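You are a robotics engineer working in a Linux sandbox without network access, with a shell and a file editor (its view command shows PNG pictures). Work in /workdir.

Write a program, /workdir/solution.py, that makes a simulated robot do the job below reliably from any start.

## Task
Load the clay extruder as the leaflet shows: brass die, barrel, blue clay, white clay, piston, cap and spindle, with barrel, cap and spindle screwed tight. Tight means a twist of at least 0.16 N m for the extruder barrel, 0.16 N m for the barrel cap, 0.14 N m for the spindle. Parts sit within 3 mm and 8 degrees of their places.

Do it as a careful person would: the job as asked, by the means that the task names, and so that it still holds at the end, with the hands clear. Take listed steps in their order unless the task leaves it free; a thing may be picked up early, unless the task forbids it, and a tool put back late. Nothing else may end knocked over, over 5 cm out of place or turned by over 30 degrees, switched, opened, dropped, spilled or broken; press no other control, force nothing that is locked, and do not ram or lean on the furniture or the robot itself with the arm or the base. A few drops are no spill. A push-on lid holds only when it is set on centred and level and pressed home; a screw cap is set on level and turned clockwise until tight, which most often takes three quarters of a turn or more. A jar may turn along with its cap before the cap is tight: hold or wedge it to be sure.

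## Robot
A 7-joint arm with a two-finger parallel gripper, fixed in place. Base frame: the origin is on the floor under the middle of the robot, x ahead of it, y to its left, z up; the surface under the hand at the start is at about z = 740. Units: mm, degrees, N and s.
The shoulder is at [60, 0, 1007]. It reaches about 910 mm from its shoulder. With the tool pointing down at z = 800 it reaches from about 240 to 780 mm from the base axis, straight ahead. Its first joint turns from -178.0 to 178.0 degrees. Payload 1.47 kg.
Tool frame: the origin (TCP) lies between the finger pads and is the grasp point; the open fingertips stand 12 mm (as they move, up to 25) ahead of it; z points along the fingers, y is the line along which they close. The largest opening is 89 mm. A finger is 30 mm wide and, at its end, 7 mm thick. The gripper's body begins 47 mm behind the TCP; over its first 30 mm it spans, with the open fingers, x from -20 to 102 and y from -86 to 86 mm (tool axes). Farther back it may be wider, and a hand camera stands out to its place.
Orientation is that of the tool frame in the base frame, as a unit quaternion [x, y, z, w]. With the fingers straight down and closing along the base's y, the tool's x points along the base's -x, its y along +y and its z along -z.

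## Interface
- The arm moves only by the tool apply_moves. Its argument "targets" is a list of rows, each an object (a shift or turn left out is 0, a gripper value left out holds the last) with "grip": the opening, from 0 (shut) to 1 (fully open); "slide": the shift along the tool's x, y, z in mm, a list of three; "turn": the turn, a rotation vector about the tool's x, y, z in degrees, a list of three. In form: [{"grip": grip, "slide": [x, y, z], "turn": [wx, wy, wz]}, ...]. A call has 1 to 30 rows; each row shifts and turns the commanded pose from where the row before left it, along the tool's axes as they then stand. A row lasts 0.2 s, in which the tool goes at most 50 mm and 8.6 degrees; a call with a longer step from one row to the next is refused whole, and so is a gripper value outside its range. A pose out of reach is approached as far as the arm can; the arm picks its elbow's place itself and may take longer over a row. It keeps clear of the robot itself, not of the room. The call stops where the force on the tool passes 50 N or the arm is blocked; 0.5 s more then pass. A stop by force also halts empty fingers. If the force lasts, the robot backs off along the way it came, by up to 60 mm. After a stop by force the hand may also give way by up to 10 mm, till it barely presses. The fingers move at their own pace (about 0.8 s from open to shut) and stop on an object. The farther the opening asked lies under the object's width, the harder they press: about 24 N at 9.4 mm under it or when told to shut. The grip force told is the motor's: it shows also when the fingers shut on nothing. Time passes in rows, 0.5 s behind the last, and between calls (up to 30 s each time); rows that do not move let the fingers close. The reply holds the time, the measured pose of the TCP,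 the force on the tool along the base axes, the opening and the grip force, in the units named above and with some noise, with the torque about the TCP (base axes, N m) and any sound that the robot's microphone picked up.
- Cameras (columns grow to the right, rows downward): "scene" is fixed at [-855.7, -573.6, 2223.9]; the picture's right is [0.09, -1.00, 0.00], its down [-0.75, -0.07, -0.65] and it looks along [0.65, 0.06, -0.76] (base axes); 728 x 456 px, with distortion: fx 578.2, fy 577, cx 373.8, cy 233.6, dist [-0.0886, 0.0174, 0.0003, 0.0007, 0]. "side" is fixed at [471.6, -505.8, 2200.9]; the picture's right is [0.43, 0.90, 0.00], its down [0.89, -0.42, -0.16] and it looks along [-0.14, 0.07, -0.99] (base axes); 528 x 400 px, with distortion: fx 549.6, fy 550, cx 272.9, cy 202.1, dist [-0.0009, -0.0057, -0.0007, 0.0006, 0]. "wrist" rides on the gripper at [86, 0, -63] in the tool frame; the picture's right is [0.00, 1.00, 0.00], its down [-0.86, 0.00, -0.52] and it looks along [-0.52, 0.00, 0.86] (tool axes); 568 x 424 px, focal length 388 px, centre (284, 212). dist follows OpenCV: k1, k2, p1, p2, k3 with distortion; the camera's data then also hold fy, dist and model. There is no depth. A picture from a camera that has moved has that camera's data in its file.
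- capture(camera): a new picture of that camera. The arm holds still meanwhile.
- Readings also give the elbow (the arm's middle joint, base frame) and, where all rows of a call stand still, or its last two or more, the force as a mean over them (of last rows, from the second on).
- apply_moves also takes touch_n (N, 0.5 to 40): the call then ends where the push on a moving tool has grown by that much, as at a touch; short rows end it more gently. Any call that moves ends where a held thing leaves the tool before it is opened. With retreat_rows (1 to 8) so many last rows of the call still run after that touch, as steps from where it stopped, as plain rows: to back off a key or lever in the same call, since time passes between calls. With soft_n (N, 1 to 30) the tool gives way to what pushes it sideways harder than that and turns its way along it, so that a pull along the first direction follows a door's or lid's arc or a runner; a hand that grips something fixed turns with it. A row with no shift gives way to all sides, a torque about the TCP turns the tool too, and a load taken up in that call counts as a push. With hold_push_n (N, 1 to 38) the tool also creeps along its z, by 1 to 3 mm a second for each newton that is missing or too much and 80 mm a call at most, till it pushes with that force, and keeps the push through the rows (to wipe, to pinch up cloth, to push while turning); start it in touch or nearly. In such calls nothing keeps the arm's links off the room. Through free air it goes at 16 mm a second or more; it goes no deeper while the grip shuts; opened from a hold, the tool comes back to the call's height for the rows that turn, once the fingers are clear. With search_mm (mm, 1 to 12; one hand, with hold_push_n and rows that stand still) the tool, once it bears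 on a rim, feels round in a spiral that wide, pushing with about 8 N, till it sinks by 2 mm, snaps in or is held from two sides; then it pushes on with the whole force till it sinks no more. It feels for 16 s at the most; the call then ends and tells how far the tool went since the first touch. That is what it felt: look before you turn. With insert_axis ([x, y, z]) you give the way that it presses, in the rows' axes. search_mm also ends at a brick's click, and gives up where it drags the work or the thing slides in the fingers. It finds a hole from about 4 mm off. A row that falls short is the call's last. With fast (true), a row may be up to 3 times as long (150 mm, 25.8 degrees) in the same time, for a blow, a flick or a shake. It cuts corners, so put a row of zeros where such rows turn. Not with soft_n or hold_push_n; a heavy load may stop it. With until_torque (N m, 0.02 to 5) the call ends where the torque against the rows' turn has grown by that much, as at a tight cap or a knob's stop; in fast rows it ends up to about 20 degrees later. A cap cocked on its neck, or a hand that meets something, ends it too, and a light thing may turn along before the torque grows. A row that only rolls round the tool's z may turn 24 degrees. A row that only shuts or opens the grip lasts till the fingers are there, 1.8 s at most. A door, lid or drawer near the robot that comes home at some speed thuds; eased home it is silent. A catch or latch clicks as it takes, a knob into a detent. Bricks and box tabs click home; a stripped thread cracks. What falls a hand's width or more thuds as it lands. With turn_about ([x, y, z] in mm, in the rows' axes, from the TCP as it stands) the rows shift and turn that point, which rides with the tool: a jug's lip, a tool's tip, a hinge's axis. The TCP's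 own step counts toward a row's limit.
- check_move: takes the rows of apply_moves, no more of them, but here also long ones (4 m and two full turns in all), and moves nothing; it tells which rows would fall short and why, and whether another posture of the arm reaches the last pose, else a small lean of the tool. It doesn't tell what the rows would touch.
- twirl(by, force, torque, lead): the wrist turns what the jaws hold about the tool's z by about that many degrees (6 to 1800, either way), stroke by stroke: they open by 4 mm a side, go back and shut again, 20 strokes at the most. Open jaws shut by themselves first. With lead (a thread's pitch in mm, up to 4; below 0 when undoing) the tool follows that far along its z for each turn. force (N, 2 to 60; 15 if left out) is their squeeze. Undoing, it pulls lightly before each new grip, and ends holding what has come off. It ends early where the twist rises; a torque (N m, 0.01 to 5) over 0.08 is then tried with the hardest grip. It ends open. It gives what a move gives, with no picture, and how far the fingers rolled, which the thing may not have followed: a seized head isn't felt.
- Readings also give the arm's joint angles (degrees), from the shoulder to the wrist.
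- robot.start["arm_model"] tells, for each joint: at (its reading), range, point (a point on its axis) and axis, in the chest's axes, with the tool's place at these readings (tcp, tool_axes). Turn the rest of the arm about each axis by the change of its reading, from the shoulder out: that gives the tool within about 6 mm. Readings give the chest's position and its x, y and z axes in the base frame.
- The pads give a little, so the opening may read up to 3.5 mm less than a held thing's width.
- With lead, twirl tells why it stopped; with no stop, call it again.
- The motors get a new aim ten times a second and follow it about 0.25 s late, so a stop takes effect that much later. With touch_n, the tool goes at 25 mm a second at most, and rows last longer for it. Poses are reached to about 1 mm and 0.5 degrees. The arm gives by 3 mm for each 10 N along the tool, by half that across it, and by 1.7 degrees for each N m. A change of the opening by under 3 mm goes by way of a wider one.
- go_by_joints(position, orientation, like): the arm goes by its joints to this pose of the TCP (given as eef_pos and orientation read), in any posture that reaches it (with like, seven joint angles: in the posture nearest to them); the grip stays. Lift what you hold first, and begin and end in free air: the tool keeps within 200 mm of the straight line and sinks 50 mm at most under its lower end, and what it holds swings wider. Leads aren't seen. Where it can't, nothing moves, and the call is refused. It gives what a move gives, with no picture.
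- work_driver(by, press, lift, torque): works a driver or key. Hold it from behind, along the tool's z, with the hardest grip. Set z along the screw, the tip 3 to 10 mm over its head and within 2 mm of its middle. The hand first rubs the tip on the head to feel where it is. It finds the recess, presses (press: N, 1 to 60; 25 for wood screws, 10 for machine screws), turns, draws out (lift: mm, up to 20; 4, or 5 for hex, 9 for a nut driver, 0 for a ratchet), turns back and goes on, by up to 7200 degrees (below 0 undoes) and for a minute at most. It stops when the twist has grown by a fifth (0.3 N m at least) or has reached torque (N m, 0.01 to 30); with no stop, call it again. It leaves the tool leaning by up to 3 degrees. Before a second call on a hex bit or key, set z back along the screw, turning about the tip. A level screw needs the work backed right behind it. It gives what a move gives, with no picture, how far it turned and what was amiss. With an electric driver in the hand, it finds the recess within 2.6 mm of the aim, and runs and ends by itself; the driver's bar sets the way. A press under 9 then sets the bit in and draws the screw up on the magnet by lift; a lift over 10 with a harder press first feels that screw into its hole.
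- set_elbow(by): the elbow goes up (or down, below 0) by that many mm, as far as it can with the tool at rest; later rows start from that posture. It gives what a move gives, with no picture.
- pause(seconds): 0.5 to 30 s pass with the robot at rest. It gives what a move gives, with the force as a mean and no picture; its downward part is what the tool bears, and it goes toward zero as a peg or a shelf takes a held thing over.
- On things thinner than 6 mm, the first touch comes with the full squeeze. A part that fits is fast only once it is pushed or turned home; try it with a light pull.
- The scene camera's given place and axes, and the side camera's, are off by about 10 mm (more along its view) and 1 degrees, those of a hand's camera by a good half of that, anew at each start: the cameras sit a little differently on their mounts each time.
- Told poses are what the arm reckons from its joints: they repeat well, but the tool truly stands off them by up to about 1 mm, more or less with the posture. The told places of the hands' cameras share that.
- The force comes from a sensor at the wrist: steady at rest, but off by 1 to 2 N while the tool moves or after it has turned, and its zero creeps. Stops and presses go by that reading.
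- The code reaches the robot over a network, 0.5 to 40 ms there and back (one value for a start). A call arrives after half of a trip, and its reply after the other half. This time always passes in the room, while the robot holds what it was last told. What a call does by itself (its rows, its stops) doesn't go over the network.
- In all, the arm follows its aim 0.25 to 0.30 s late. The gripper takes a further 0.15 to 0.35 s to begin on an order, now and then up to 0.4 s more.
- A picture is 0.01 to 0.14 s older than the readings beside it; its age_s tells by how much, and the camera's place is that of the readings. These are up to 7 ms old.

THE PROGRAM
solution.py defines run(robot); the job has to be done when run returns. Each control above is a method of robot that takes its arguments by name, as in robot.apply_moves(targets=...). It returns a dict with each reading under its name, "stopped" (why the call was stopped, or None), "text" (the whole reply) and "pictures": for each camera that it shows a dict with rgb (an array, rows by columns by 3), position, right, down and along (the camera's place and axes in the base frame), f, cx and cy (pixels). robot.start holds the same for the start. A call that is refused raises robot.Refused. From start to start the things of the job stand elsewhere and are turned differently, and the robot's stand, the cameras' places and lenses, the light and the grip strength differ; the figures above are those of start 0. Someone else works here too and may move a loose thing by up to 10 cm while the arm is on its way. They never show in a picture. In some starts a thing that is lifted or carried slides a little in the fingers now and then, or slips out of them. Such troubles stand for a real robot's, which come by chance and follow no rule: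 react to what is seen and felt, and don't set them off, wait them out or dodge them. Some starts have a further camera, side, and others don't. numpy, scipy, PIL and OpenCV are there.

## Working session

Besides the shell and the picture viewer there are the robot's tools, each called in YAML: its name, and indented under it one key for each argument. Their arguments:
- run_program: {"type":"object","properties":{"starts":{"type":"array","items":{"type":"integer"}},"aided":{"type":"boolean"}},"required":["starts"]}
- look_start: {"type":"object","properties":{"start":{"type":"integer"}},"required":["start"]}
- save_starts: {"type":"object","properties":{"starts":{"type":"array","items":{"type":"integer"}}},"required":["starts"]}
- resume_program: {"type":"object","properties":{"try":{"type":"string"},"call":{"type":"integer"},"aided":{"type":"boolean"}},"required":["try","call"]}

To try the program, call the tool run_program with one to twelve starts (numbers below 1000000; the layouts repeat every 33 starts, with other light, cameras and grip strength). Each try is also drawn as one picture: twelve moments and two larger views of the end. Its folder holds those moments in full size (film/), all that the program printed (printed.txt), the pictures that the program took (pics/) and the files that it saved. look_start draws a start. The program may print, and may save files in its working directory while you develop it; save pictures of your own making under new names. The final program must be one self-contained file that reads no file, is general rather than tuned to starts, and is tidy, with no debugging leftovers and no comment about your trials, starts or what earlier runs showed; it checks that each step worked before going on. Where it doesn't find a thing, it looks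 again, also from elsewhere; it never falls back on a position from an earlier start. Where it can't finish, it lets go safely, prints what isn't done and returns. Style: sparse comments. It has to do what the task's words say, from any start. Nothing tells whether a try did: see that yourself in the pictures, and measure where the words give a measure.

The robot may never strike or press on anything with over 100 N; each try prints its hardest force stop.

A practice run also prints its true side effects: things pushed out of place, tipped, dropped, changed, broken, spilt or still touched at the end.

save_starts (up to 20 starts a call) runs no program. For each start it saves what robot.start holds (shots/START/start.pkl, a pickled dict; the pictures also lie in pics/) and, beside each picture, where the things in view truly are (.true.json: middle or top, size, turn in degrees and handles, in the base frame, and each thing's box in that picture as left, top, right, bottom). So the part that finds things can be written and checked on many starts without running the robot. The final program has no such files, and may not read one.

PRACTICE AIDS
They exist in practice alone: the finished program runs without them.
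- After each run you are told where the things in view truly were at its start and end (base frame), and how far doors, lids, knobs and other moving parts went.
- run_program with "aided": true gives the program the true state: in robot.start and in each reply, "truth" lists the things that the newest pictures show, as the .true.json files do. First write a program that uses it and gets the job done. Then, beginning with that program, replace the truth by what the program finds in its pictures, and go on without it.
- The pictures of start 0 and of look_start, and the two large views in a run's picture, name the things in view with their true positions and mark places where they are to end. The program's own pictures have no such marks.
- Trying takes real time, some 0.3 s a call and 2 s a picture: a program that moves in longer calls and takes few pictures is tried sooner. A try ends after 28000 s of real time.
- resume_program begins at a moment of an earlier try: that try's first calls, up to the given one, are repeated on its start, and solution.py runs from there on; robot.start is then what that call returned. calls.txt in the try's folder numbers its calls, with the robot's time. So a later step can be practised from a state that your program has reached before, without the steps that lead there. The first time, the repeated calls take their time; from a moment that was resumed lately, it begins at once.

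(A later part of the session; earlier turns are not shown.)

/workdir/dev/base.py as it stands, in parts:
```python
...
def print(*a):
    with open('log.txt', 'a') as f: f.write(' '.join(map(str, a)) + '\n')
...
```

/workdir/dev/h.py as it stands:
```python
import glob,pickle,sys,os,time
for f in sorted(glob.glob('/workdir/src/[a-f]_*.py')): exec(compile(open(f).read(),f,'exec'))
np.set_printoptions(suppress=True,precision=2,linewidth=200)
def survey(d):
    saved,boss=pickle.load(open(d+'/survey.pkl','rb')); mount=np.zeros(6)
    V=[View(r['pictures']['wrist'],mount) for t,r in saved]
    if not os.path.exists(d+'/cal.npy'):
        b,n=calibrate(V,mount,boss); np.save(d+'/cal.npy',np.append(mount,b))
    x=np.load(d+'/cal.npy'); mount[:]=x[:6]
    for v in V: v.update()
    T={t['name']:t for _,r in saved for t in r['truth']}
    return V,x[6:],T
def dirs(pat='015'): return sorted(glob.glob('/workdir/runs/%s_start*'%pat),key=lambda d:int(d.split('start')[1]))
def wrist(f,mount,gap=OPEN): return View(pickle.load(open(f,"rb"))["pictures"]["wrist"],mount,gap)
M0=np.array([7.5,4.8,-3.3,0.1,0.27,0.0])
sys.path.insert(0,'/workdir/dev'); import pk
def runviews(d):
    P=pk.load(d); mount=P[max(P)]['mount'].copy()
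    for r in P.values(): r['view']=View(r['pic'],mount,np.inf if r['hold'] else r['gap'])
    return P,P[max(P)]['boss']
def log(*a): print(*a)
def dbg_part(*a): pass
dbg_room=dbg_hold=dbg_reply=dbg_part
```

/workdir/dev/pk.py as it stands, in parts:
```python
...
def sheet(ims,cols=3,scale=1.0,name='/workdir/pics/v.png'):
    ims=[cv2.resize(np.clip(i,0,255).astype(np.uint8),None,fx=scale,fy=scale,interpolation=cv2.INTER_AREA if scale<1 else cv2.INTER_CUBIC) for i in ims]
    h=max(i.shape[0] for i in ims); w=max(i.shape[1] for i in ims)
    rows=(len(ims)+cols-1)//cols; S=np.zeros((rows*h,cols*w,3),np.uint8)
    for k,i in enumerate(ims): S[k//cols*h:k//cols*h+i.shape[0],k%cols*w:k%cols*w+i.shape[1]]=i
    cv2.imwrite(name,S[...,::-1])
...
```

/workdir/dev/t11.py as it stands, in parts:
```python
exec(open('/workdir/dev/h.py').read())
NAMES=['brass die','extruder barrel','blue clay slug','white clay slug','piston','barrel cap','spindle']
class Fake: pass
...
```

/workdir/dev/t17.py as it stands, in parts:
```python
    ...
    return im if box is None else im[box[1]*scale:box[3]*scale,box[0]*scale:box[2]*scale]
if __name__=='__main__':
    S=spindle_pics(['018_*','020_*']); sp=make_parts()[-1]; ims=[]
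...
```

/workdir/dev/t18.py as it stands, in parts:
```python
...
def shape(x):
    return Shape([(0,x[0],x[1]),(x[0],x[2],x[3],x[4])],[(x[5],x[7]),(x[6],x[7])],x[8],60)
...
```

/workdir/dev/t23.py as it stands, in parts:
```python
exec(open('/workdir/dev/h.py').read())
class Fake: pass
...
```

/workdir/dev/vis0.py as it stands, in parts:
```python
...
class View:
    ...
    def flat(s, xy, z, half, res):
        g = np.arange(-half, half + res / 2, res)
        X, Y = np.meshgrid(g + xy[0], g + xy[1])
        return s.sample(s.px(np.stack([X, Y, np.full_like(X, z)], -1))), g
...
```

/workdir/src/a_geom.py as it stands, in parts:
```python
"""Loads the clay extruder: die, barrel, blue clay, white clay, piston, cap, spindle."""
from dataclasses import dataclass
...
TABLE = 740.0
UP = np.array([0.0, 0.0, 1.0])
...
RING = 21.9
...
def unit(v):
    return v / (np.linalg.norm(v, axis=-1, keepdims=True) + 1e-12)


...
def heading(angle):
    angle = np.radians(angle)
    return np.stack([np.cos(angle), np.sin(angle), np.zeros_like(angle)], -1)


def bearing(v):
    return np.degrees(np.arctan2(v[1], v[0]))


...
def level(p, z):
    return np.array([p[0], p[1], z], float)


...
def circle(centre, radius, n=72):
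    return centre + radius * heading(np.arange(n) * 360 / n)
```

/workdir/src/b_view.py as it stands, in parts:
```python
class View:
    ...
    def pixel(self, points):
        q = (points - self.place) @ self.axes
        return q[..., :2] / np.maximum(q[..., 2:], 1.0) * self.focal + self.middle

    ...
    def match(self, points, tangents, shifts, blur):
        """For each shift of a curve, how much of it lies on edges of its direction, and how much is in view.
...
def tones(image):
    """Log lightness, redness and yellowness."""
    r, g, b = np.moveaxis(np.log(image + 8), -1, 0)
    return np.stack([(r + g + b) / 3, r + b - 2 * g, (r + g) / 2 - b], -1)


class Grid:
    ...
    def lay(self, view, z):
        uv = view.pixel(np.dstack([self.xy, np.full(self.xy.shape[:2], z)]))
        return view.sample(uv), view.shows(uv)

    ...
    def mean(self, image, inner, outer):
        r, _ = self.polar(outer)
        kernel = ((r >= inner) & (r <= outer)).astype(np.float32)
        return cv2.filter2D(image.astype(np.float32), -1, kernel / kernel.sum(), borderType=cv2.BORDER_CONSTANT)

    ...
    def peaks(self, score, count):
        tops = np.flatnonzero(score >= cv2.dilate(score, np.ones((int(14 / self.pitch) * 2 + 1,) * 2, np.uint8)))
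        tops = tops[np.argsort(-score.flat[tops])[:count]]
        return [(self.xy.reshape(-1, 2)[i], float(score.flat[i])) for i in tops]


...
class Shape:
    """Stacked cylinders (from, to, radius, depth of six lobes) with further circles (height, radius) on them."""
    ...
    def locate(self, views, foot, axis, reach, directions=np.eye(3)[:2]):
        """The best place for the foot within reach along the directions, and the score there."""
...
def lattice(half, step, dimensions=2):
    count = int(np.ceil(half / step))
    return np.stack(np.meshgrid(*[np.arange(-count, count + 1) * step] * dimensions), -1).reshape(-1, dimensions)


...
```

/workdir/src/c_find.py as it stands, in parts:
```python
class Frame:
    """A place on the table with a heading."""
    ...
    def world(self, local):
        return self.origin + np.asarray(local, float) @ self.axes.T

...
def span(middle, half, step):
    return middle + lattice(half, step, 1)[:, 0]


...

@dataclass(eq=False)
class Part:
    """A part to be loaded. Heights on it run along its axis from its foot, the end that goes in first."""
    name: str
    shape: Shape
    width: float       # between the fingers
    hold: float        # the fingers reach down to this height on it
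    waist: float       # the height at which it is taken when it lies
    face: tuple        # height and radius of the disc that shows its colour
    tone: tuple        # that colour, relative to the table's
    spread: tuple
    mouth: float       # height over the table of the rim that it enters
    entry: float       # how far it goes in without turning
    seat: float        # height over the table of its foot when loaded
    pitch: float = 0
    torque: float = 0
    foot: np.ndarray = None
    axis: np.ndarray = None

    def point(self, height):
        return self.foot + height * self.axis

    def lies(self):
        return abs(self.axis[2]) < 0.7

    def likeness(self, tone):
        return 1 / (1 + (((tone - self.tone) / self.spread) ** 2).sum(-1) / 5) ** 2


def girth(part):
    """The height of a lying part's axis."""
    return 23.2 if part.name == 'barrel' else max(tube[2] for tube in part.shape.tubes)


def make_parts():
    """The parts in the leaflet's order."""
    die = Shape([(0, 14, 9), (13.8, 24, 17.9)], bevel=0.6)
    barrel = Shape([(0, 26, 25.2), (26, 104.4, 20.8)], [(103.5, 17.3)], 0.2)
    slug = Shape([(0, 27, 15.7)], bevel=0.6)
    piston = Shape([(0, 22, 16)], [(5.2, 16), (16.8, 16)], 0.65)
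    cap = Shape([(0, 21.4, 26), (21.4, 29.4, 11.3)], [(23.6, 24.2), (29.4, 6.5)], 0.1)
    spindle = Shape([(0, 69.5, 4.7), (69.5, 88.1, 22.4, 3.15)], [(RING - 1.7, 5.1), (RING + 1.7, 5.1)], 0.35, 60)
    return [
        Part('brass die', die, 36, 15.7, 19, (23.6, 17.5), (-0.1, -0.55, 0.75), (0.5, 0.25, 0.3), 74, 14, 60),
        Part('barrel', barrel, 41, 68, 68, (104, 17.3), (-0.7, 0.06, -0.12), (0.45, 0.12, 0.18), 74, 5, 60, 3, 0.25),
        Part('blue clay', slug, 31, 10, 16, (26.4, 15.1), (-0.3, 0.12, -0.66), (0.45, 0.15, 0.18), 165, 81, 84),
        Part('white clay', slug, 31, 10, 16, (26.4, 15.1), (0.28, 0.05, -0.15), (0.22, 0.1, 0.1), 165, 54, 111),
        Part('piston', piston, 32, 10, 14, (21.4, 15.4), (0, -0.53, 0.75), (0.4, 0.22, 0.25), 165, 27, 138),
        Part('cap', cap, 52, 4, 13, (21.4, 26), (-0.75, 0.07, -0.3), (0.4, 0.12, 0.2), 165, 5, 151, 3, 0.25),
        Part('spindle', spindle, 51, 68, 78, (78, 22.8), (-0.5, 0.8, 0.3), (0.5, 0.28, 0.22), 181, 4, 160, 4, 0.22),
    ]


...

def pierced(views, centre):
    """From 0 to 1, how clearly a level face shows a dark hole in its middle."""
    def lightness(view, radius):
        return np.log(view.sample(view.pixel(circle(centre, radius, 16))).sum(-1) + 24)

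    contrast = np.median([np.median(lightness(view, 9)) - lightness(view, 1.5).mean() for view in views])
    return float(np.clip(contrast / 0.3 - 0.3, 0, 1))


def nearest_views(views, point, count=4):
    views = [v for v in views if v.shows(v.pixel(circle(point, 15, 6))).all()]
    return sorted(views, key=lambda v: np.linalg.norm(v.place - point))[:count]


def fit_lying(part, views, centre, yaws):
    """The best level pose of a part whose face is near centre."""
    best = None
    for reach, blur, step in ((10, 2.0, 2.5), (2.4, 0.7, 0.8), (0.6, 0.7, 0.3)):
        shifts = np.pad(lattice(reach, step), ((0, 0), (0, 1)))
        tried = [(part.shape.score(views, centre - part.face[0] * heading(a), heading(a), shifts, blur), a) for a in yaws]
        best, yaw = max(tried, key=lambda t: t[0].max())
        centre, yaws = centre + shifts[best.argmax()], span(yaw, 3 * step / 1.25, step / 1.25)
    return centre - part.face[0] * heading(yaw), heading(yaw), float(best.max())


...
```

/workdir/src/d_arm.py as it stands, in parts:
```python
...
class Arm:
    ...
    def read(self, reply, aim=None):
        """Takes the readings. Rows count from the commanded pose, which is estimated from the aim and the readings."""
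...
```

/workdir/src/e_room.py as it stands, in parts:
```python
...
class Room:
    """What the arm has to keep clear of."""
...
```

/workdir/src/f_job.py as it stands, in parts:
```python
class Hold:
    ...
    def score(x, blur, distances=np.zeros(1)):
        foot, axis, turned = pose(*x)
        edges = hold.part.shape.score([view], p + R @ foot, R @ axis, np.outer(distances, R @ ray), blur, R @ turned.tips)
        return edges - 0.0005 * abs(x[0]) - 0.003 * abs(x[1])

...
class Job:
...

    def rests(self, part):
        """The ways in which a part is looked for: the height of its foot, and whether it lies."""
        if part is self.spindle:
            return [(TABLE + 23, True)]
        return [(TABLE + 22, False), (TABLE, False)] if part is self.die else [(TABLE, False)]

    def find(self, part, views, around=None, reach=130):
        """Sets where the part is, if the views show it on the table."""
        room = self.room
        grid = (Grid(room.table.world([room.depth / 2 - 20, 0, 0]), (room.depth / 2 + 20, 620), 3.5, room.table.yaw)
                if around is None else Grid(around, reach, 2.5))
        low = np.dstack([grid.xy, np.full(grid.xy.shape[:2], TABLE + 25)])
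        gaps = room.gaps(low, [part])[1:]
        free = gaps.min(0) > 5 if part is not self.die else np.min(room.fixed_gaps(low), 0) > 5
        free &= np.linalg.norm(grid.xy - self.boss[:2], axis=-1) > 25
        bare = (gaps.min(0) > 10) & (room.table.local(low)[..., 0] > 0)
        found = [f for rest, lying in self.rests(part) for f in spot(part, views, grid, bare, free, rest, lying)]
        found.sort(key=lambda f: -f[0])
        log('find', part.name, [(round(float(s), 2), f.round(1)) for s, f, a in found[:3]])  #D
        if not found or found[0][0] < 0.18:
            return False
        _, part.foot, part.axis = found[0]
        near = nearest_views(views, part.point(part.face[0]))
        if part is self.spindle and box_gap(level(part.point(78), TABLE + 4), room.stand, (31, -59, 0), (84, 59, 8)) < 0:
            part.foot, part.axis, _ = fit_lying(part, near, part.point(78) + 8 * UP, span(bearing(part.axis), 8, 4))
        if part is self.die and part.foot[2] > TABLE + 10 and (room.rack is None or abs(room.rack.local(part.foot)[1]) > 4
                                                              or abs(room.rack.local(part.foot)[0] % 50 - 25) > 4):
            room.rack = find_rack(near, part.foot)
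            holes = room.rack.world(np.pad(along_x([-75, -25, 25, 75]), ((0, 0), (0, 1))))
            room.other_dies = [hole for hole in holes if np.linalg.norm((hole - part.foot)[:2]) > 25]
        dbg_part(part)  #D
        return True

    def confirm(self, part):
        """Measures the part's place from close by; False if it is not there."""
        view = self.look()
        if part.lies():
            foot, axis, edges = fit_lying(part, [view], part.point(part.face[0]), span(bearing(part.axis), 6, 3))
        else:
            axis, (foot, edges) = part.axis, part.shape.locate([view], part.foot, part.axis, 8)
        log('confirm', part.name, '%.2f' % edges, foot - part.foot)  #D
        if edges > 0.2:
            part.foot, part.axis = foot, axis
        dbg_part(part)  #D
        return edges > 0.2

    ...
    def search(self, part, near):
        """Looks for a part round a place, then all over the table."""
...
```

```bash
cd /workdir; grep -v picture runs/021_start9/log.txt | tail -42 | cut -c1-175; tail -5 runs/021_start9/printed.txt
```

```text
  TRUE cap [527.0, 307.0, 755.0] tilt 0 yaw 131.0 err [-0.4  0.7  0. ] 
   . #116 t218 [525.9 307.  766.3] [-76.6  -0.3   0. ] F [0.  0.1 0.1] gap 68.5 j [ 44  33 -12 107  10  40 103]   
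   . #117 t220 [525.9 306.8 766.3] [-76.7  -0.2   0.1] F [0.  0.1 0. ] gap 52.1 j [ 44  33 -12 107  10  40 103]   
  HOLD cap [526.0, 308.0, 755.0] tilt 0 mine 0.3 err(tool) [ 0.4  0.4 -0. ] off axis [ 13.6 -71. ]
see_offset cap [-0.6 -0.6  0. ] 0.26
  HOLD cap [526.0, 308.0, 755.0] tilt 0 mine 0.3 err(tool) [-0.2  0.4  0. ] off axis [ 13.6 -71. ]
   . #121 t221 [525.2 305.8 796.3] [-76.7  -0.1  -0.1] F [-0.1  0.1 -1.1] gap 52.1 j [ 45  30 -13 107   9  44 104]   
   . #122 t225 [506.5 289.  965.1] [32.6  0.2 -0.1] F [ 0.  -0.1 -1. ] gap 52.1 j [ 34  12  -1 103   0  65   0]   
   . #123 t227 [463.3 356.5 965.1] [32.6  0.2 -0.2] F [ 0.2  0.1 -0.2] gap 75.6 j [ 39  13   3 101  -1  66  10]  {'heard': 'thud'} 
   . #124 t233 [ 424.6  369.7 1051.8] [-18.8  31.   -0. ] F [0.6 0.5 0.1] gap 88.3 j [ 48   0   9 108 -33  67  88]   
   . #126 t237 [ 471.   316.8 1051.2] [101.4  31.   -0.3] F [ 0.2 -0.2  0.1] gap 88.3 j [ 65   0 -39 109  33  66 -88]   
   . #128 t239 [ 432.6  328.8 1051.6] [41.2 31.2  0.3] F [0.4 0.2 0.4] gap 88.3 j [ 52 -18 -10 133  -6  33   5]   
DROP cap tilt 0 from [463.3 356.5 770. ] pics 41 43 ([487.0, 319.0, 755.0], 0, -120.0) 44 mm
   . #130 t242 [607.8 246.3 841. ] [57.5 15.2 -0.1] F [ 0.1  0.2 -0.1] gap 67.6 j [ 42  28 -22 107  30  38 -57]   
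plan spindle 4.4 [57. 15.  0.] theta -75 67
confirm spindle 0.35 [ 1.9 -1.2  0. ]
  TRUE spindle [639.0, 291.0, 763.0] tilt 90 yaw -34.0 err [-0.4  1.3  0. ] -0.3
   . #132 t247 [617.3 261.3 773.3] [55.8 14.8  0.2] F [-0.1  0.1  0.1] gap 67.6 j [ 39  37 -17 104  35  32 -58]   
   . #133 t248 [617.4 261.3 773.4] [55.8 14.9  0.2] F [-0.3 -0.3  2.4] gap 50.8 j [ 39  37 -17 104  35  32 -58]   
  HOLD spindle [638.0, 292.0, 762.0] tilt 90 mine 89.9 err(tool) [ 0.8  0.2 -0.8] off axis [125.6 -87. ]
see_offset spindle 0.29 [-0.1  0.  -0. ] turn -0.8 roll -1.1/0.0 [ 0.2  0.  -0.9]
  HOLD spindle [638.0, 292.0, 762.0] tilt 90 mine 90.7 err(tool) [ 0.8  0.2 -1.2] off axis [125.6 -87. ]
   . #137 t252 [616.1 261.2 803. ] [55.8 14.8  0.2] F [-0.1 -0.1 -0.7] gap 50.8 j [ 40  34 -18 104  32  35 -56]   
   . #138 t255 [676.3 119.8 965.2] [10.8 -0.2 -0.1] F [ 0.1  0.1 -0.9] gap 50.8 j [ 34  37 -36  72  21  78 -11]   
   . #139 t256 [661.  199.4 965.3] [10.8 -0.2 -0.2] F [-0.1  0.1  0. ] gap 74.7 j [ 41  38 -36  70  22  79  -4]  {'heard': 'thud'} 
   . #140 t262 [ 630.3  226.1 1052.1] [-41.6  31.1   0.3] F [0.  0.  0.5] gap 88.7 j [ 79  30 -62  88  -2  63  66]   
   . #142 t265 [ 501.1  175.6 1100.6] [21.6  0.3 -0.2] F [-0.5  0.2 -0.3] gap 88.7 j [ 81  -1 -58  96  -1  85   1]   
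   . #143 t267 [ 501.1  175.3 1100.4] [21.6  0.2 -0.3] F [-0.2  0.  -0.1] gap 88.7 j [ 80  -1 -58  96  -1  85   1]   
   . #144 t270 [ 653.   159.9 1050. ] [78.7 31.1  0.4] F [-0.2 -0.2  0.2] gap 88.7 j [ 41  26 -48  84  51  79 -93]   
   . #146 t272 [ 622.9  186.2 1051.3] [18.3 31.1  0.4] F [ 0.1 -0.3  0.1] gap 88.7 j [ 93   4 -76 114   8  34  -5]   
DROP spindle tilt 0 from [661.  199.4 770. ] pics 46 48 ([714.0, 189.0, 756.0], 75, 66.0) 54 mm
   . #148 t276 [ 189.6  512.7 1113.2] [75.7 31.   0. ] F [-0.1 -0.1  0.3] gap 88.7 j [118 -17 -38 118 -17  45  12]   
   . #150 t277 [ 341.7  448.3 1111.4] [58.1 30.8  0.3] F [-0.2  0.2  0.1] gap 88.7 j [108 -18 -44 118 -20  46  14]   
   . #152 t278 [ 464.9  340.3 1111.6] [40.2 30.9  0.3] F [-0.2  0.4 -0.1] gap 88.7 j [ 98 -21 -50 118 -26  47  18]   
   . #154 t280 [ 550.5  197.9 1112.4] [22.1 31.  -0. ] F [0.  0.2 0.3] gap 88.7 j [ 87 -25 -55 117 -32  49  22]   
   . #156 t281 [ 587.1   36.8 1111.9] [ 4.2 31.   0.1] F [-0.2 -0.2  0.1] gap 88.7 j [ 74 -28 -58 117 -37  51  25]   
   . #158 t282 [ 706.9   25.4 1124.9] [ 2.3 46.6  0. ] F [0.2 0.  0.2] gap 88.7 j [ 108  -16 -100  107  -35   26   24]   
   . #160 t285 [ 681.4  183.8 1124. ] [16.5 46.9 -0. ] F [0.2 0.3 0. ] gap 88.7 j [ 122  -17 -100  107  -37   26   25]   
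   . #162 t287 [ 604.6  349.7 1123.7] [32.7 47.1 -0.3] F [-0.3  0.2 -0.1] gap 88.7 j [137 -18 -99 107 -39  26  26]   
   . #164 t289 [ 501.   474.3 1123.1] [47.1 47.  -0.2] F [ 0.2 -0.2 -0.4] gap 88.7 j [152 -19 -98 107 -40  27  27]   
   . #166 t290 [ 351.4  577.9 1123.8] [63.  47.2 -0.3] F [ 0.3 -0.2  0.3] gap 88.7 j [168 -19 -98 107 -42  27  28]   
   . #168 t292 [ 256.3  617.  1123.8] [72.4 47.2 -0.2] F [0.2 0.  0.2] gap 88.7 j [176 -27 -92 106 -54  32  35]  {'out of reach, approached as far as the arm can': 'row 3 (row
    self.must(self.arm.follow(self.route(p, R, opening), opening))
    ~~~~~~~~~^^^^^^^^^^^^^^^^^^^^^^^^^^^^^^^^^^^^^^^^^^^^^^^^^^^^^
  File "solution.py", line 843, in must
    raise Trouble(stopped)
<run_path>.Trouble: the arm falls short
```

```bash
cd /workdir; grep -l 'left the tool' runs/*/log.txt; for f in $(grep -l 'left the tool' runs/*/log.txt); do echo == $f; grep -v 'picture' $f | grep -B4 -A8 'STOP.*left the tool' | cut -c1-190; done | head -70
```

```text
runs/020_start14/log.txt
runs/021_start8/log.txt
== runs/020_start14/log.txt
  HOLD blue clay [465.0, 244.0, 754.0] tilt 0 mine 0.1 err(tool) [-0.   0.1  0.5] off axis [ 94.1 -63.2]
see_offset blue clay [0.2 0.9 0. ] 0.34
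  HOLD blue clay [465.0, 244.0, 754.0] tilt 0 mine 0.1 err(tool) [0.2 0.1 0.5] off axis [ 94.1 -63.2]
   . #93 t236 [464.8 244.  804.5] [-18.8  -0.1  -0.1] F [ 0.  -0.2 -0.3] gap 30.8 j [ 22  15   9 127  -4  38  53]   
   . #94 t238 [450.4 255.8 979.1] [-9.8  0.1 -0.1] F [ 0.1  1.1 -0.2] gap 0.0 j [ 22  -1  11 116   0  65  43] STOP stopped in row 7: the held thing left the tool; the commanded pose is now t
TROUBLE blue clay stopped in row 7: the held thing left the tool; the commanded pose is now the measured one
   . #95 t240 [451.3 255.4 979.6] [-9.9  0.1 -0.2] F [-0.1 -0.1  0.4] gap 16.1 j [ 22  -1  11 116   0  65  43]   
   . #96 t241 [ 451.8  254.9 1039.7] [-9.9  0.1 -0.2] F [-0.2  0.2  0.1] gap 16.1 j [ 22  -2  11 108   0  75  43]   
   . #97 t243 [ 415.1  273.5 1051. ] [-27.1  30.8   0.1] F [-0.2  0.5 -1.7] gap 88.8 j [ 23 -14  26 123 -26  64  86]   
   . #99 t247 [ 453.   215.2 1051.9] [93.3 31.1 -0.3] F [-2.  -0.7 -1. ] gap 88.8 j [ 75 -24 -52 124  12  60 -75]   
   . #101 t249 [ 416.3  233.4 1051.2] [33.2 31.2  0.2] F [ 0.1 -0.1 -1.5] gap 88.8 j [ 40 -33  -6 145  -6  37   4]   
find blue clay [(0.59, ([471.3, 263.1, 740. ])), (0.03, ([476.4, 372.1, 740. ])), (0.02, ([334.7, 435.7, 740. ]))]
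  TRUE blue clay [472.0, 264.0, 753.0] tilt 0 yaw 42.0 err [-0.7 -0.9  0.5] 
== runs/021_start8/log.txt
  HOLD spindle [392.0, 202.0, 762.0] tilt 90 mine 90.1 err(tool) [ 0.3 -1.1 -1. ] off axis [ -85.4 -141.6]
see_offset spindle 0.25 [-0.  -0.2 -0. ] turn -0.0 roll -1.2/0.0 [ 0.5  0.  -0.9]
  HOLD spindle [392.0, 202.0, 762.0] tilt 90 mine 90.1 err(tool) [ 0.3 -1.3 -1.1] off axis [ -85.4 -141.6]
   . #143 t271 [364.5 230.3 802.4] [-44.7  30.1   0.1] F [ 0.  -0.3  0.2] gap 49.1 j [  5   7  45 143 -51  48 136]   
   . #144 t272 [365.2 234.4 863.4] [-44.1  30.3   1.2] F [-0.4  2.8  2.5] gap 0.0 j [  4  -6  48 143 -35  48 121] STOP stopped in row 3: the held thing left the tool; the commanded pose is n
TROUBLE spindle stopped in row 3: the held thing left the tool; the commanded pose is now the measured one
   . #145 t276 [ 157.   468.9 1108.4] [78.6 30.5  0.3] F [ 0.1 -0.2 -0.2] gap 88.3 j [ 64 -23  12 128   9  44  -6]   
   . #147 t277 [ 305.9  411.1 1110.9] [59.  30.8  0.6] F [-0.3  0.   0. ] gap 88.3 j [ 53 -22   5 127   4  44  -3]   
   . #149 t279 [ 429.3  304.2 1111. ] [39.5 30.9  0.1] F [-0.2  0.5  0.2] gap 88.3 j [ 43 -23  -3 128  -2  44   1]   
   . #151 t280 [ 510.8  162.1 1111.3] [19.9 31.  -0.1] F [0.1 0.2 0.1] gap 88.3 j [ 31 -23 -10 127  -6  44   5]   
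   . #153 t281 [ 538.4    1.7 1111. ] [ 0.3 30.7  0.3] F [0.2 0.4 0.1] gap 88.3 j [ 22 -24 -18 127 -12  45   9]   
   . #155 t283 [ 657.2  -18.7 1124. ] [-2.  46.7 -0.3] F [0.3 0.3 0.1] gap 88.3 j [ 22  -7 -23 120  -8  20   6]   
   . #157 t284 [ 640.5  144.  1123.7] [13.4 47.3 -0.2] F [ 0.3 -0.2 -0.1] gap 88.3 j [ 29  -6 -15 120  -6  19   4]   
```

```bash
cd /workdir; cat > dev/drops.py <<'E'
exec(open('/workdir/dev/h.py').read())
import re
TN={'barrel': 'extruder barrel', 'blue clay': 'blue clay slug', 'white clay': 'white clay slug', 'cap': 'barrel cap'}
def drops(runs=('021',)):
    for run in runs:
      for d in dirs(run):
        name=os.path.basename(d); P,boss=runviews(name); txt=open(d+'/log.txt').read()
        for m in re.finditer(r'DROP (.*) tilt \d+ from \[(.*?)\] pics (\d+) (\d+) \(\[(.*?)\], (\d+), (.*?)\)',txt):
            yield dict(run=name,P=P,boss=boss,part=m[1],near=np.array(m[2].split(),float),pics=list(range(int(m[3]),int(m[4])+1)),c=np.array(eval(m[5])),tilt=int(m[6]),yaw=float(m[7]),txt=txt)
if __name__=='__main__' and sys.argv[0].endswith('drops.py'):
    ims=[]
    for D in drops():
        v=nearest_views([D['P'][n]['view'] for n in D['pics']],D['c'],1)
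        if not v: print('unseen',D['run'],D['part']); continue
        v=v[0]; u=v.pixel(D['c']); im=cv2.getRectSubPix(v.image,(110,110),tuple(map(float,u))); im=cv2.resize(im,None,fx=1.8,fy=1.8,interpolation=cv2.INTER_CUBIC)
        cv2.putText(im,'%s %s %d'%(D['run'][9:],D['part'],D['tilt']),(2,12),0,0.42,(255,255,0)); ims.append(im)
    pk.sheet(ims,7)
E
python3 dev/drops.py
```

```text
unseen 021_start4 blue clay
```

View /workdir/pics/v.png

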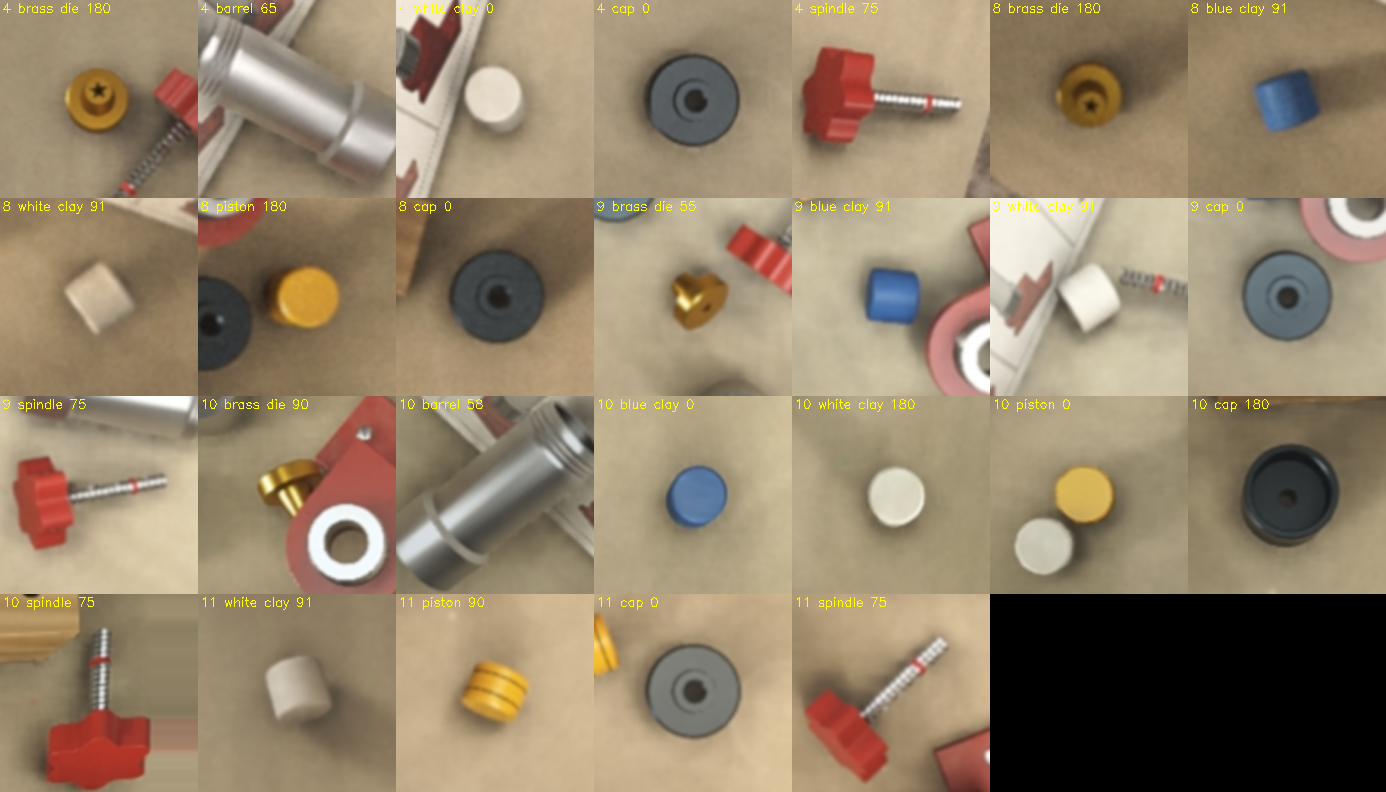

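```bash
cd /workdir; cp -r src src_v3; python3 - <<'E'
import re
s=open('src/c_find.py').read()
a=s.index('@dataclass(eq=False)'); b=s.index('def pierced(')
s=s[:a]+'''@dataclass(eq=False)
class Part:
    """A part to be loaded. Heights on it run along its axis from its foot, the end that goes in first."""
    name: str
    shape: Shape
    width: float       # between the fingers
    hold: float        # the fingers reach down to this height on it
    waist: float       # the height at which it is taken when it lies
    face: tuple        # height and radius of the disc that shows its colour
    tone: tuple        # that colour, relative to the table's
    spread: tuple
    mouth: float       # height over the table of the rim that it enters
    entry: float       # how far it goes in without turning
    seat: float        # height over the table of its foot when loaded
    rests: list        # slope of its axis and height of its foot when it is loose, the usual way first
    pitch: float = 0
    torque: float = 0
    foot: np.ndarray = None
    axis: np.ndarray = None
    fallen: bool = False

    def point(self, height):
        return self.foot + height * self.axis

    def lies(self):
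        return abs(self.axis[2]) < 0.7

    def likeness(self, tone, shaded=False):
        spread = np.multiply(self.spread, (2.5, 1.2, 1.2) if shaded else 1)
        return 1 / (1 + (((tone - self.tone) / spread) ** 2).sum(-1) / 5) ** 2


def make_parts():
    """The parts in the leaflet's order."""
    die = Shape([(0, 14, 9), (13.8, 24, 17.9)], bevel=0.6)
    barrel = Shape([(0, 26, 25.2), (26, 104.4, 20.8)], [(103.5, 17.3)], 0.2)
    slug = Shape([(0, 27, 15.7)], bevel=0.6)
    piston = Shape([(0, 22, 16)], [(5.2, 16), (16.8, 16)], 0.65)
    cap = Shape([(0, 21.4, 26), (21.4, 29.4, 11.3)], [(23.6, 24.2), (29.4, 6.5), (0, 21)], 0.1)
    spindle = Shape([(0, 69.5, 4.7), (69.5, 88.1, 22.4, 3.15)], [(RING - 1.7, 5.1), (RING + 1.7, 5.1)], 0.35, 60)
    return [
        Part('brass die', die, 36, 15.7, 19, (23.6, 17.5), (-0.1, -0.55, 0.75), (0.5, 0.25, 0.3), 74, 14, 60,
             [(90, 22), (90, 0), (-90, 24), (34, 7), (0, 18)]),
        Part('barrel', barrel, 41, 68, 62, (104, 17.3), (-0.7, 0.06, -0.12), (0.45, 0.12, 0.18), 74, 5, 60,
             [(90, 0), (-3, 26.5), (-90, 104.4)], 3, 0.25),
        Part('blue clay', slug, 31, 10, 16, (26.4, 15.1), (-0.3, 0.12, -0.66), (0.45, 0.15, 0.18), 165, 81, 84,
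             [(90, 0), (0, 15.7)]),
        Part('white clay', slug, 31, 10, 16, (26.4, 15.1), (0.28, 0.05, -0.15), (0.22, 0.1, 0.1), 165, 54, 111,
             [(90, 0), (0, 15.7)]),
        Part('piston', piston, 32, 10, 13, (21.4, 15.4), (0, -0.53, 0.75), (0.4, 0.22, 0.25), 165, 27, 138,
             [(90, 0), (0, 16)]),
        Part('cap', cap, 52, 4, 13, (21.4, 26), (-0.75, 0.07, -0.3), (0.4, 0.12, 0.2), 165, 5, 151,
             [(90, 0), (-90, 29.4), (0, 26)], 3, 0.25),
        Part('spindle', spindle, 51, 68, 78, (78, 22.8), (-0.5, 0.8, 0.3), (0.5, 0.28, 0.22), 181, 4, 160,
             [(0, 23), (15, 4.6)], 4, 0.22),
    ]


def colour_map(part, views, grid, bare, z, shaded):
    """How well discs at height z have the part's colour in the better of the views."""
    layers = [np.full(grid.xy.shape[:2], -1.0)]
    for view in views:
        table, seen = grid.lay(view, TABLE)
        if (seen & bare).sum() * grid.pitch ** 2 > 3000:
            table[~(seen & bare)] = np.median(table[seen & bare], 0)
            table = cv2.medianBlur(table.astype(np.uint8), int(110 / grid.pitch) * 2 + 1).astype(np.float32)
            image, seen = grid.lay(view, z)
            layers.append(np.where(seen, grid.mean(part.likeness(tones(image) - tones(table), shaded), 0, 12), -1))
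    layers = np.sort(layers, axis=0)[::-1]
    return np.take_along_axis(layers, (layers >= 0).sum(0)[None] // 3, 0)[0]


'''+s[b:]
a=s.index('def fit_lying(')
s=s[:a]+'''def fit_lying(part, views, waist, yaws, slope, reach=10):
    """The best pose at that slope of a part whose waist is near that point."""
    def pose(yaw):
        axis = np.cos(np.radians(slope)) * heading(yaw) + np.sin(np.radians(slope)) * UP
        return waist - part.waist * axis, axis

    for reach, blur, step in ((reach, 2.0, 2.5), (2.4, 0.7, 0.8), (0.6, 0.7, 0.3)):
        shifts = np.pad(lattice(reach, step), ((0, 0), (0, 1)))
        best, yaw = max(((part.shape.score(views, *pose(a), shifts, blur), a) for a in yaws), key=lambda t: t[0].max())
        waist, yaws = waist + shifts[best.argmax()], span(yaw, 3 * step / 1.25, step / 1.25)
    return *pose(yaw), float(best.max())


def spot(part, views, grid, bare, free, slope, rest):
    """Places for a part that rests in one way, as (score, foot, axis)."""
    lying, sine = abs(slope) < 60, np.sin(np.radians(slope))
    low, _, radius, _ = max(part.shape.tubes, key=lambda tube: tube[2])
    height, radius = (part.waist, 0) if lying else part.face if slope > 0 else (low, radius)
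    z = TABLE + rest + height * sine
    colour = colour_map(part, views, grid, bare, z + 8 * lying, (slope, rest) != part.rests[0])
    promise = colour * (free & (colour > 0.1))
    if not lying and promise.any():
        rim = circle(level((0, 0), z), radius, 20)
        shifts = np.pad(grid.xy[promise > 0], ((0, 0), (0, 1)))
        hits, seen = np.sum([v.match(rim, unit(np.cross(UP, rim)), shifts, 2.0) for v in views], 0)
        promise[promise > 0] = np.minimum(promise[promise > 0], 0.5) * hits / (seen + len(rim))
    elif promise.any():
        promise *= outlined(views, grid, z, low and part.width / 2 or part.width / 2)
    found = []
    for xy, value in grid.peaks(promise, 6 if lying else 4):
        near = nearest_views(views, level(xy, z))
        if value <= 0 or not near:
            continue
        if lying:
            foot, axis, edges = fit_lying(part, near, level(xy, z), np.arange(0, 360, 8), slope, 30 if part.name == 'barrel' else 10)
        else:
            axis, (foot, edges) = sine * UP, part.shape.locate(near, level(xy, TABLE + rest), sine * UP, 6)
        if not lying and part.name in ('brass die', 'piston', 'white clay'):
            hole = pierced(near, foot + (part.face[0] * axis if slope > 0 else 0))
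            edges *= hole if part.name == 'brass die' else 1 - hole
        there = np.linalg.norm(grid.xy - (foot + height * axis)[:2], axis=-1).argmin()
        found.append((edges * min(1.0, colour.flat[there] / 0.5), foot, axis))
    return found
'''
s=s.replace('''    elif promise.any():
        promise *= outlined(views, grid, z, low and part.width / 2 or part.width / 2)
''','')
open('src/c_find.py','w').write(s)
E
cat > dev/t24.py <<'E'
exec(open('/workdir/dev/drops.py').read())
LEN={'brass die': 24, 'barrel': 105, 'blue clay': 27, 'white clay': 27, 'piston': 22, 'cap': 30, 'spindle': 88}
def setup(D):
    m=re.search(r'room (\S+) (\S+) \[\s*(\S+)\s+(\S+).*?\] (\S+) easel \(\(\[(.*?)\]\), \((.*?)\)\).*rack \(\(\[(.*?)\]\), \((.*?)\)\)',D['txt'])
    b=D['boss']; st=Frame(b,float(m[1])); tb=Frame(b-float(m[3])*heading(float(m[2])),float(m[2]))
    job=Job.__new__(Job); job.parts=make_parts(); job.die, job.barrel, job.spindle = job.parts[0], job.parts[1], job.parts[-1]; job.boss=b; job.loaded=[]
    job.room=Room(st,tb,564,job.parts); job.room.easel=Frame(tb.world(eval(m[6])),float(m[7])); job.room.rack=Frame(np.array(eval(m[8])),float(m[9]))
    return job
if sys.argv[0].endswith('t24.py'):
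  for D in drops():
    if len(sys.argv)>1 and D['part'] not in sys.argv[1:]: continue
    job=setup(D); V=[D['P'][n]['view'] for n in D['pics']]; part=[p for p in job.parts if p.name==D['part']][0]; part.fallen=True
    out=[]; log=lambda *a: out.append(a); t0=time.time()
    ok=job.find(part,V,D['near'],260)
    e=part.point(LEN[part.name]/2)-D['c'] if ok else None
    print(D['run'][9:],D['part'],D['tilt'],'|',ok and ('err',e.round(1).tolist(),'tilt %.0f'%np.degrees(np.arccos(part.axis[2]))),[(s,t,int(np.linalg.norm((f-D['c'])[:2]))) for s,t,f in out[0][2]],'%.0fs'%(time.time()-t0))
E
python3 - <<'E'
s=open('/workdir/src/f_job.py').read()
a=s.index('    def rests(self, part):'); b=s.index('    def find(self, part')
s=s[:a]+s[b:]
s=s.replace('''        found = [f for rest, lying in self.rests(part) for f in spot(part, views, grid, bare, free, rest, lying)]
        found.sort(key=lambda f: -f[0])
        log('find', part.name, [(round(float(s), 2), f.round(1)) for s, f, a in found[:3]])  #D
''','''        rests = part.rests if part.fallen else part.rests[:2 if part is self.die else 1]
        found = sorted((f for rest in rests for f in spot(part, views, grid, bare, free, *rest)), key=lambda f: -f[0])
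        log('find', part.name, [(round(float(s), 2), int(np.degrees(np.arccos(a[2]))), (f + a * part.shape.length / 2).round(1)) for s, f, a in found[:4]])  #D
''')
s=s.replace("fit_lying(part, near, part.point(78) + 8 * UP, span(bearing(part.axis), 8, 4))","fit_lying(part, near, part.point(78) + 8 * UP, span(bearing(part.axis), 8, 4), 0)")
s=s.replace("fit_lying(part, [view], part.point(part.face[0]), span(bearing(part.axis), 6, 3))","fit_lying(part, [view], part.point(part.waist), span(bearing(part.axis), 6, 3),\n                                          np.degrees(np.arcsin(part.axis[2])))")
open('/workdir/src/f_job.py','w').write(s)
E
python3 dev/t24.py
```

```text
4 brass die 180 | ('err', [-4.2, -0.5, 1.7], 'tilt 56') [(0.41, 55, 4), (0.38, 180, 1), (0.38, 55, 224), (0.19, 55, 321)] 4s
4 barrel 65 | ('err', [-257.4, -156.9, -21.2], 'tilt 93') [(0.19, 93, 301), (0.19, 93, 301), (0.18, 180, 216), (0.18, 93, 293)] 5s
4 blue clay 91 | False [(0.16, 90, 515), (0.12, 90, 671), (0.09, 90, 527), (0.06, 0, 513)] 1s
4 white clay 0 | ('err', [-1.0, 0.2, 0.5], 'tilt 0') [(0.43, 0, 1), (0.3, 90, 195), (0.25, 90, 4), (0.24, 0, 194)] 2s
4 cap 0 | ('err', [-0.7, -0.3, 0.0], 'tilt 0') [(0.42, 0, 0), (0.32, 180, 9), (0.22, 90, 159), (0.18, 90, 180)] 3s
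4 spindle 75 | ('err', [-1.3, 1.1, -0.0], 'tilt 75') [(0.36, 75, 1), (0.2, 90, 8), (0.16, 75, 321), (0.14, 75, 330)] 6s
8 brass die 180 | ('err', [1.0, -2.2, 1.7], 'tilt 56') [(0.45, 55, 2), (0.38, 180, 0), (0.17, 90, 5), (0.05, 55, 364)] 3s
8 blue clay 91 | ('err', [-0.2, -0.3, -0.3], 'tilt 90') [(0.48, 90, 0), (0.37, 0, 0), (0.16, 90, 182), (0.14, 90, 173)] 1s
8 white clay 91 | ('err', [-0.4, -0.3, -0.3], 'tilt 90') [(0.44, 90, 0), (0.3, 0, 2), (0.2, 0, 308), (0.18, 90, 244)] 1s
8 piston 180 | ('err', [1.1, -1.1, 0.0], 'tilt 0') [(0.42, 0, 1), (0.26, 90, 5), (0.06, 90, 385), (0.04, 90, 380)] 1s
8 cap 0 | ('err', [1.0, -0.3, 0.0], 'tilt 0') [(0.41, 0, 1), (0.37, 180, 0), (0.31, 180, 164), (0.2, 0, 167)] 2s
9 brass die 55 | ('err', [1.2, -4.7, 0.7], 'tilt 56') [(0.3, 55, 4), (0.16, 90, 21), (0.12, 90, 306), (0.08, 90, 260)] 3s
9 blue clay 91 | ('err', [-0.1, 0.4, -0.3], 'tilt 90') [(0.44, 90, 0), (0.4, 0, 2), (0.15, 90, 100), (0.12, 0, 109)] 2s
9 white clay 91 | ('err', [-0.5, 0.9, -0.3], 'tilt 90') [(0.37, 90, 1), (0.29, 90, 167), (0.27, 0, 3), (0.24, 0, 176)] 2s
9 cap 0 | ('err', [-0.3, 0.7, 0.0], 'tilt 0') [(0.44, 0, 0), (0.36, 180, 2), (0.23, 180, 233), (0.22, 90, 185)] 3s
9 spindle 75 | ('err', [-0.5, 3.0, -0.0], 'tilt 75') [(0.33, 75, 3), (0.33, 75, 3), (0.26, 75, 272), (0.23, 90, 6)] 6s
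10 brass die 90 | ('err', [-198.3, 75.2, -4.3], 'tilt 56') [(0.3, 55, 212), (0.22, 90, 211), (0.15, 55, 10), (0.09, 90, 3)] 2s
10 barrel 58 | ('err', [-5.3, -6.1, -25.2], 'tilt 93') [(0.19, 93, 8), (0.19, 93, 18), (0.18, 180, 41), (0.14, 180, 305)] 7s
10 blue clay 0 | ('err', [-1.4, -1.5, 0.5], 'tilt 0') [(0.54, 0, 2), (0.22, 90, 4), (0.16, 90, 265), (0.14, 90, 129)] 1s
10 white clay 180 | ('err', [-2.6, -1.3, 0.5], 'tilt 0') [(0.56, 0, 2), (0.25, 90, 126), (0.24, 90, 6), (0.21, 90, 157)] 2s
10 piston 0 | ('err', [-2.5, 0.5, 0.0], 'tilt 0') [(0.56, 0, 2), (0.12, 90, 11), (0.03, 90, 184), (0.02, 90, 170)] 1s
10 cap 180 | ('err', [-0.6, -1.9, -0.6], 'tilt 180') [(0.44, 180, 1), (0.28, 0, 1), (0.2, 90, 272), (0.2, 90, 302)] 3s
10 spindle 75 | ('err', [-54.4, -125.4, 15.0], 'tilt 90') [(0.19, 90, 135), (0.16, 75, 146), (0.15, 75, 82), (0.15, 90, 14)] 4s
11 white clay 91 | ('err', [-0.4, 1.4, -0.3], 'tilt 90') [(0.38, 90, 1), (0.33, 0, 2), (0.21, 90, 273), (0.19, 0, 278)] 2s
11 piston 90 | ('err', [-6.2, 2.8, -5.0], 'tilt 0') [(0.38, 0, 6), (0.34, 90, 0), (0.2, 90, 152), (0.05, 90, 119)] 2s
11 cap 0 | ('err', [-0.1, 0.6, 0.0], 'tilt 0') [(0.4, 0, 0), (0.32, 180, 7), (0.26, 90, 203), (0.21, 90, 150)] 3s
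11 spindle 75 | ('err', [0.5, -0.7, -0.0], 'tilt 75') [(0.38, 75, 0), (0.27, 90, 5), (0.26, 75, 112), (0.23, 75, 109)] 6s
```

```bash
cd /workdir; cat > dev/t25.py <<'E'
exec(open('/workdir/dev/drops.py').read())
ims=[]
for D in drops():
    if D['part']!='brass die': continue
    for n in D['pics']:
        v=D['P'][n]['view']; u=v.pixel(D['c']); im=cv2.getRectSubPix(D['P'][n]['pic']['rgb'],(56,56),tuple(map(float,u))); im=cv2.resize(im,None,fx=4,fy=4,interpolation=cv2.INTER_CUBIC)
        ims.append(im)
pk.sheet(ims,6)
E
python3 dev/t25.py
```

```text
(no output)
```

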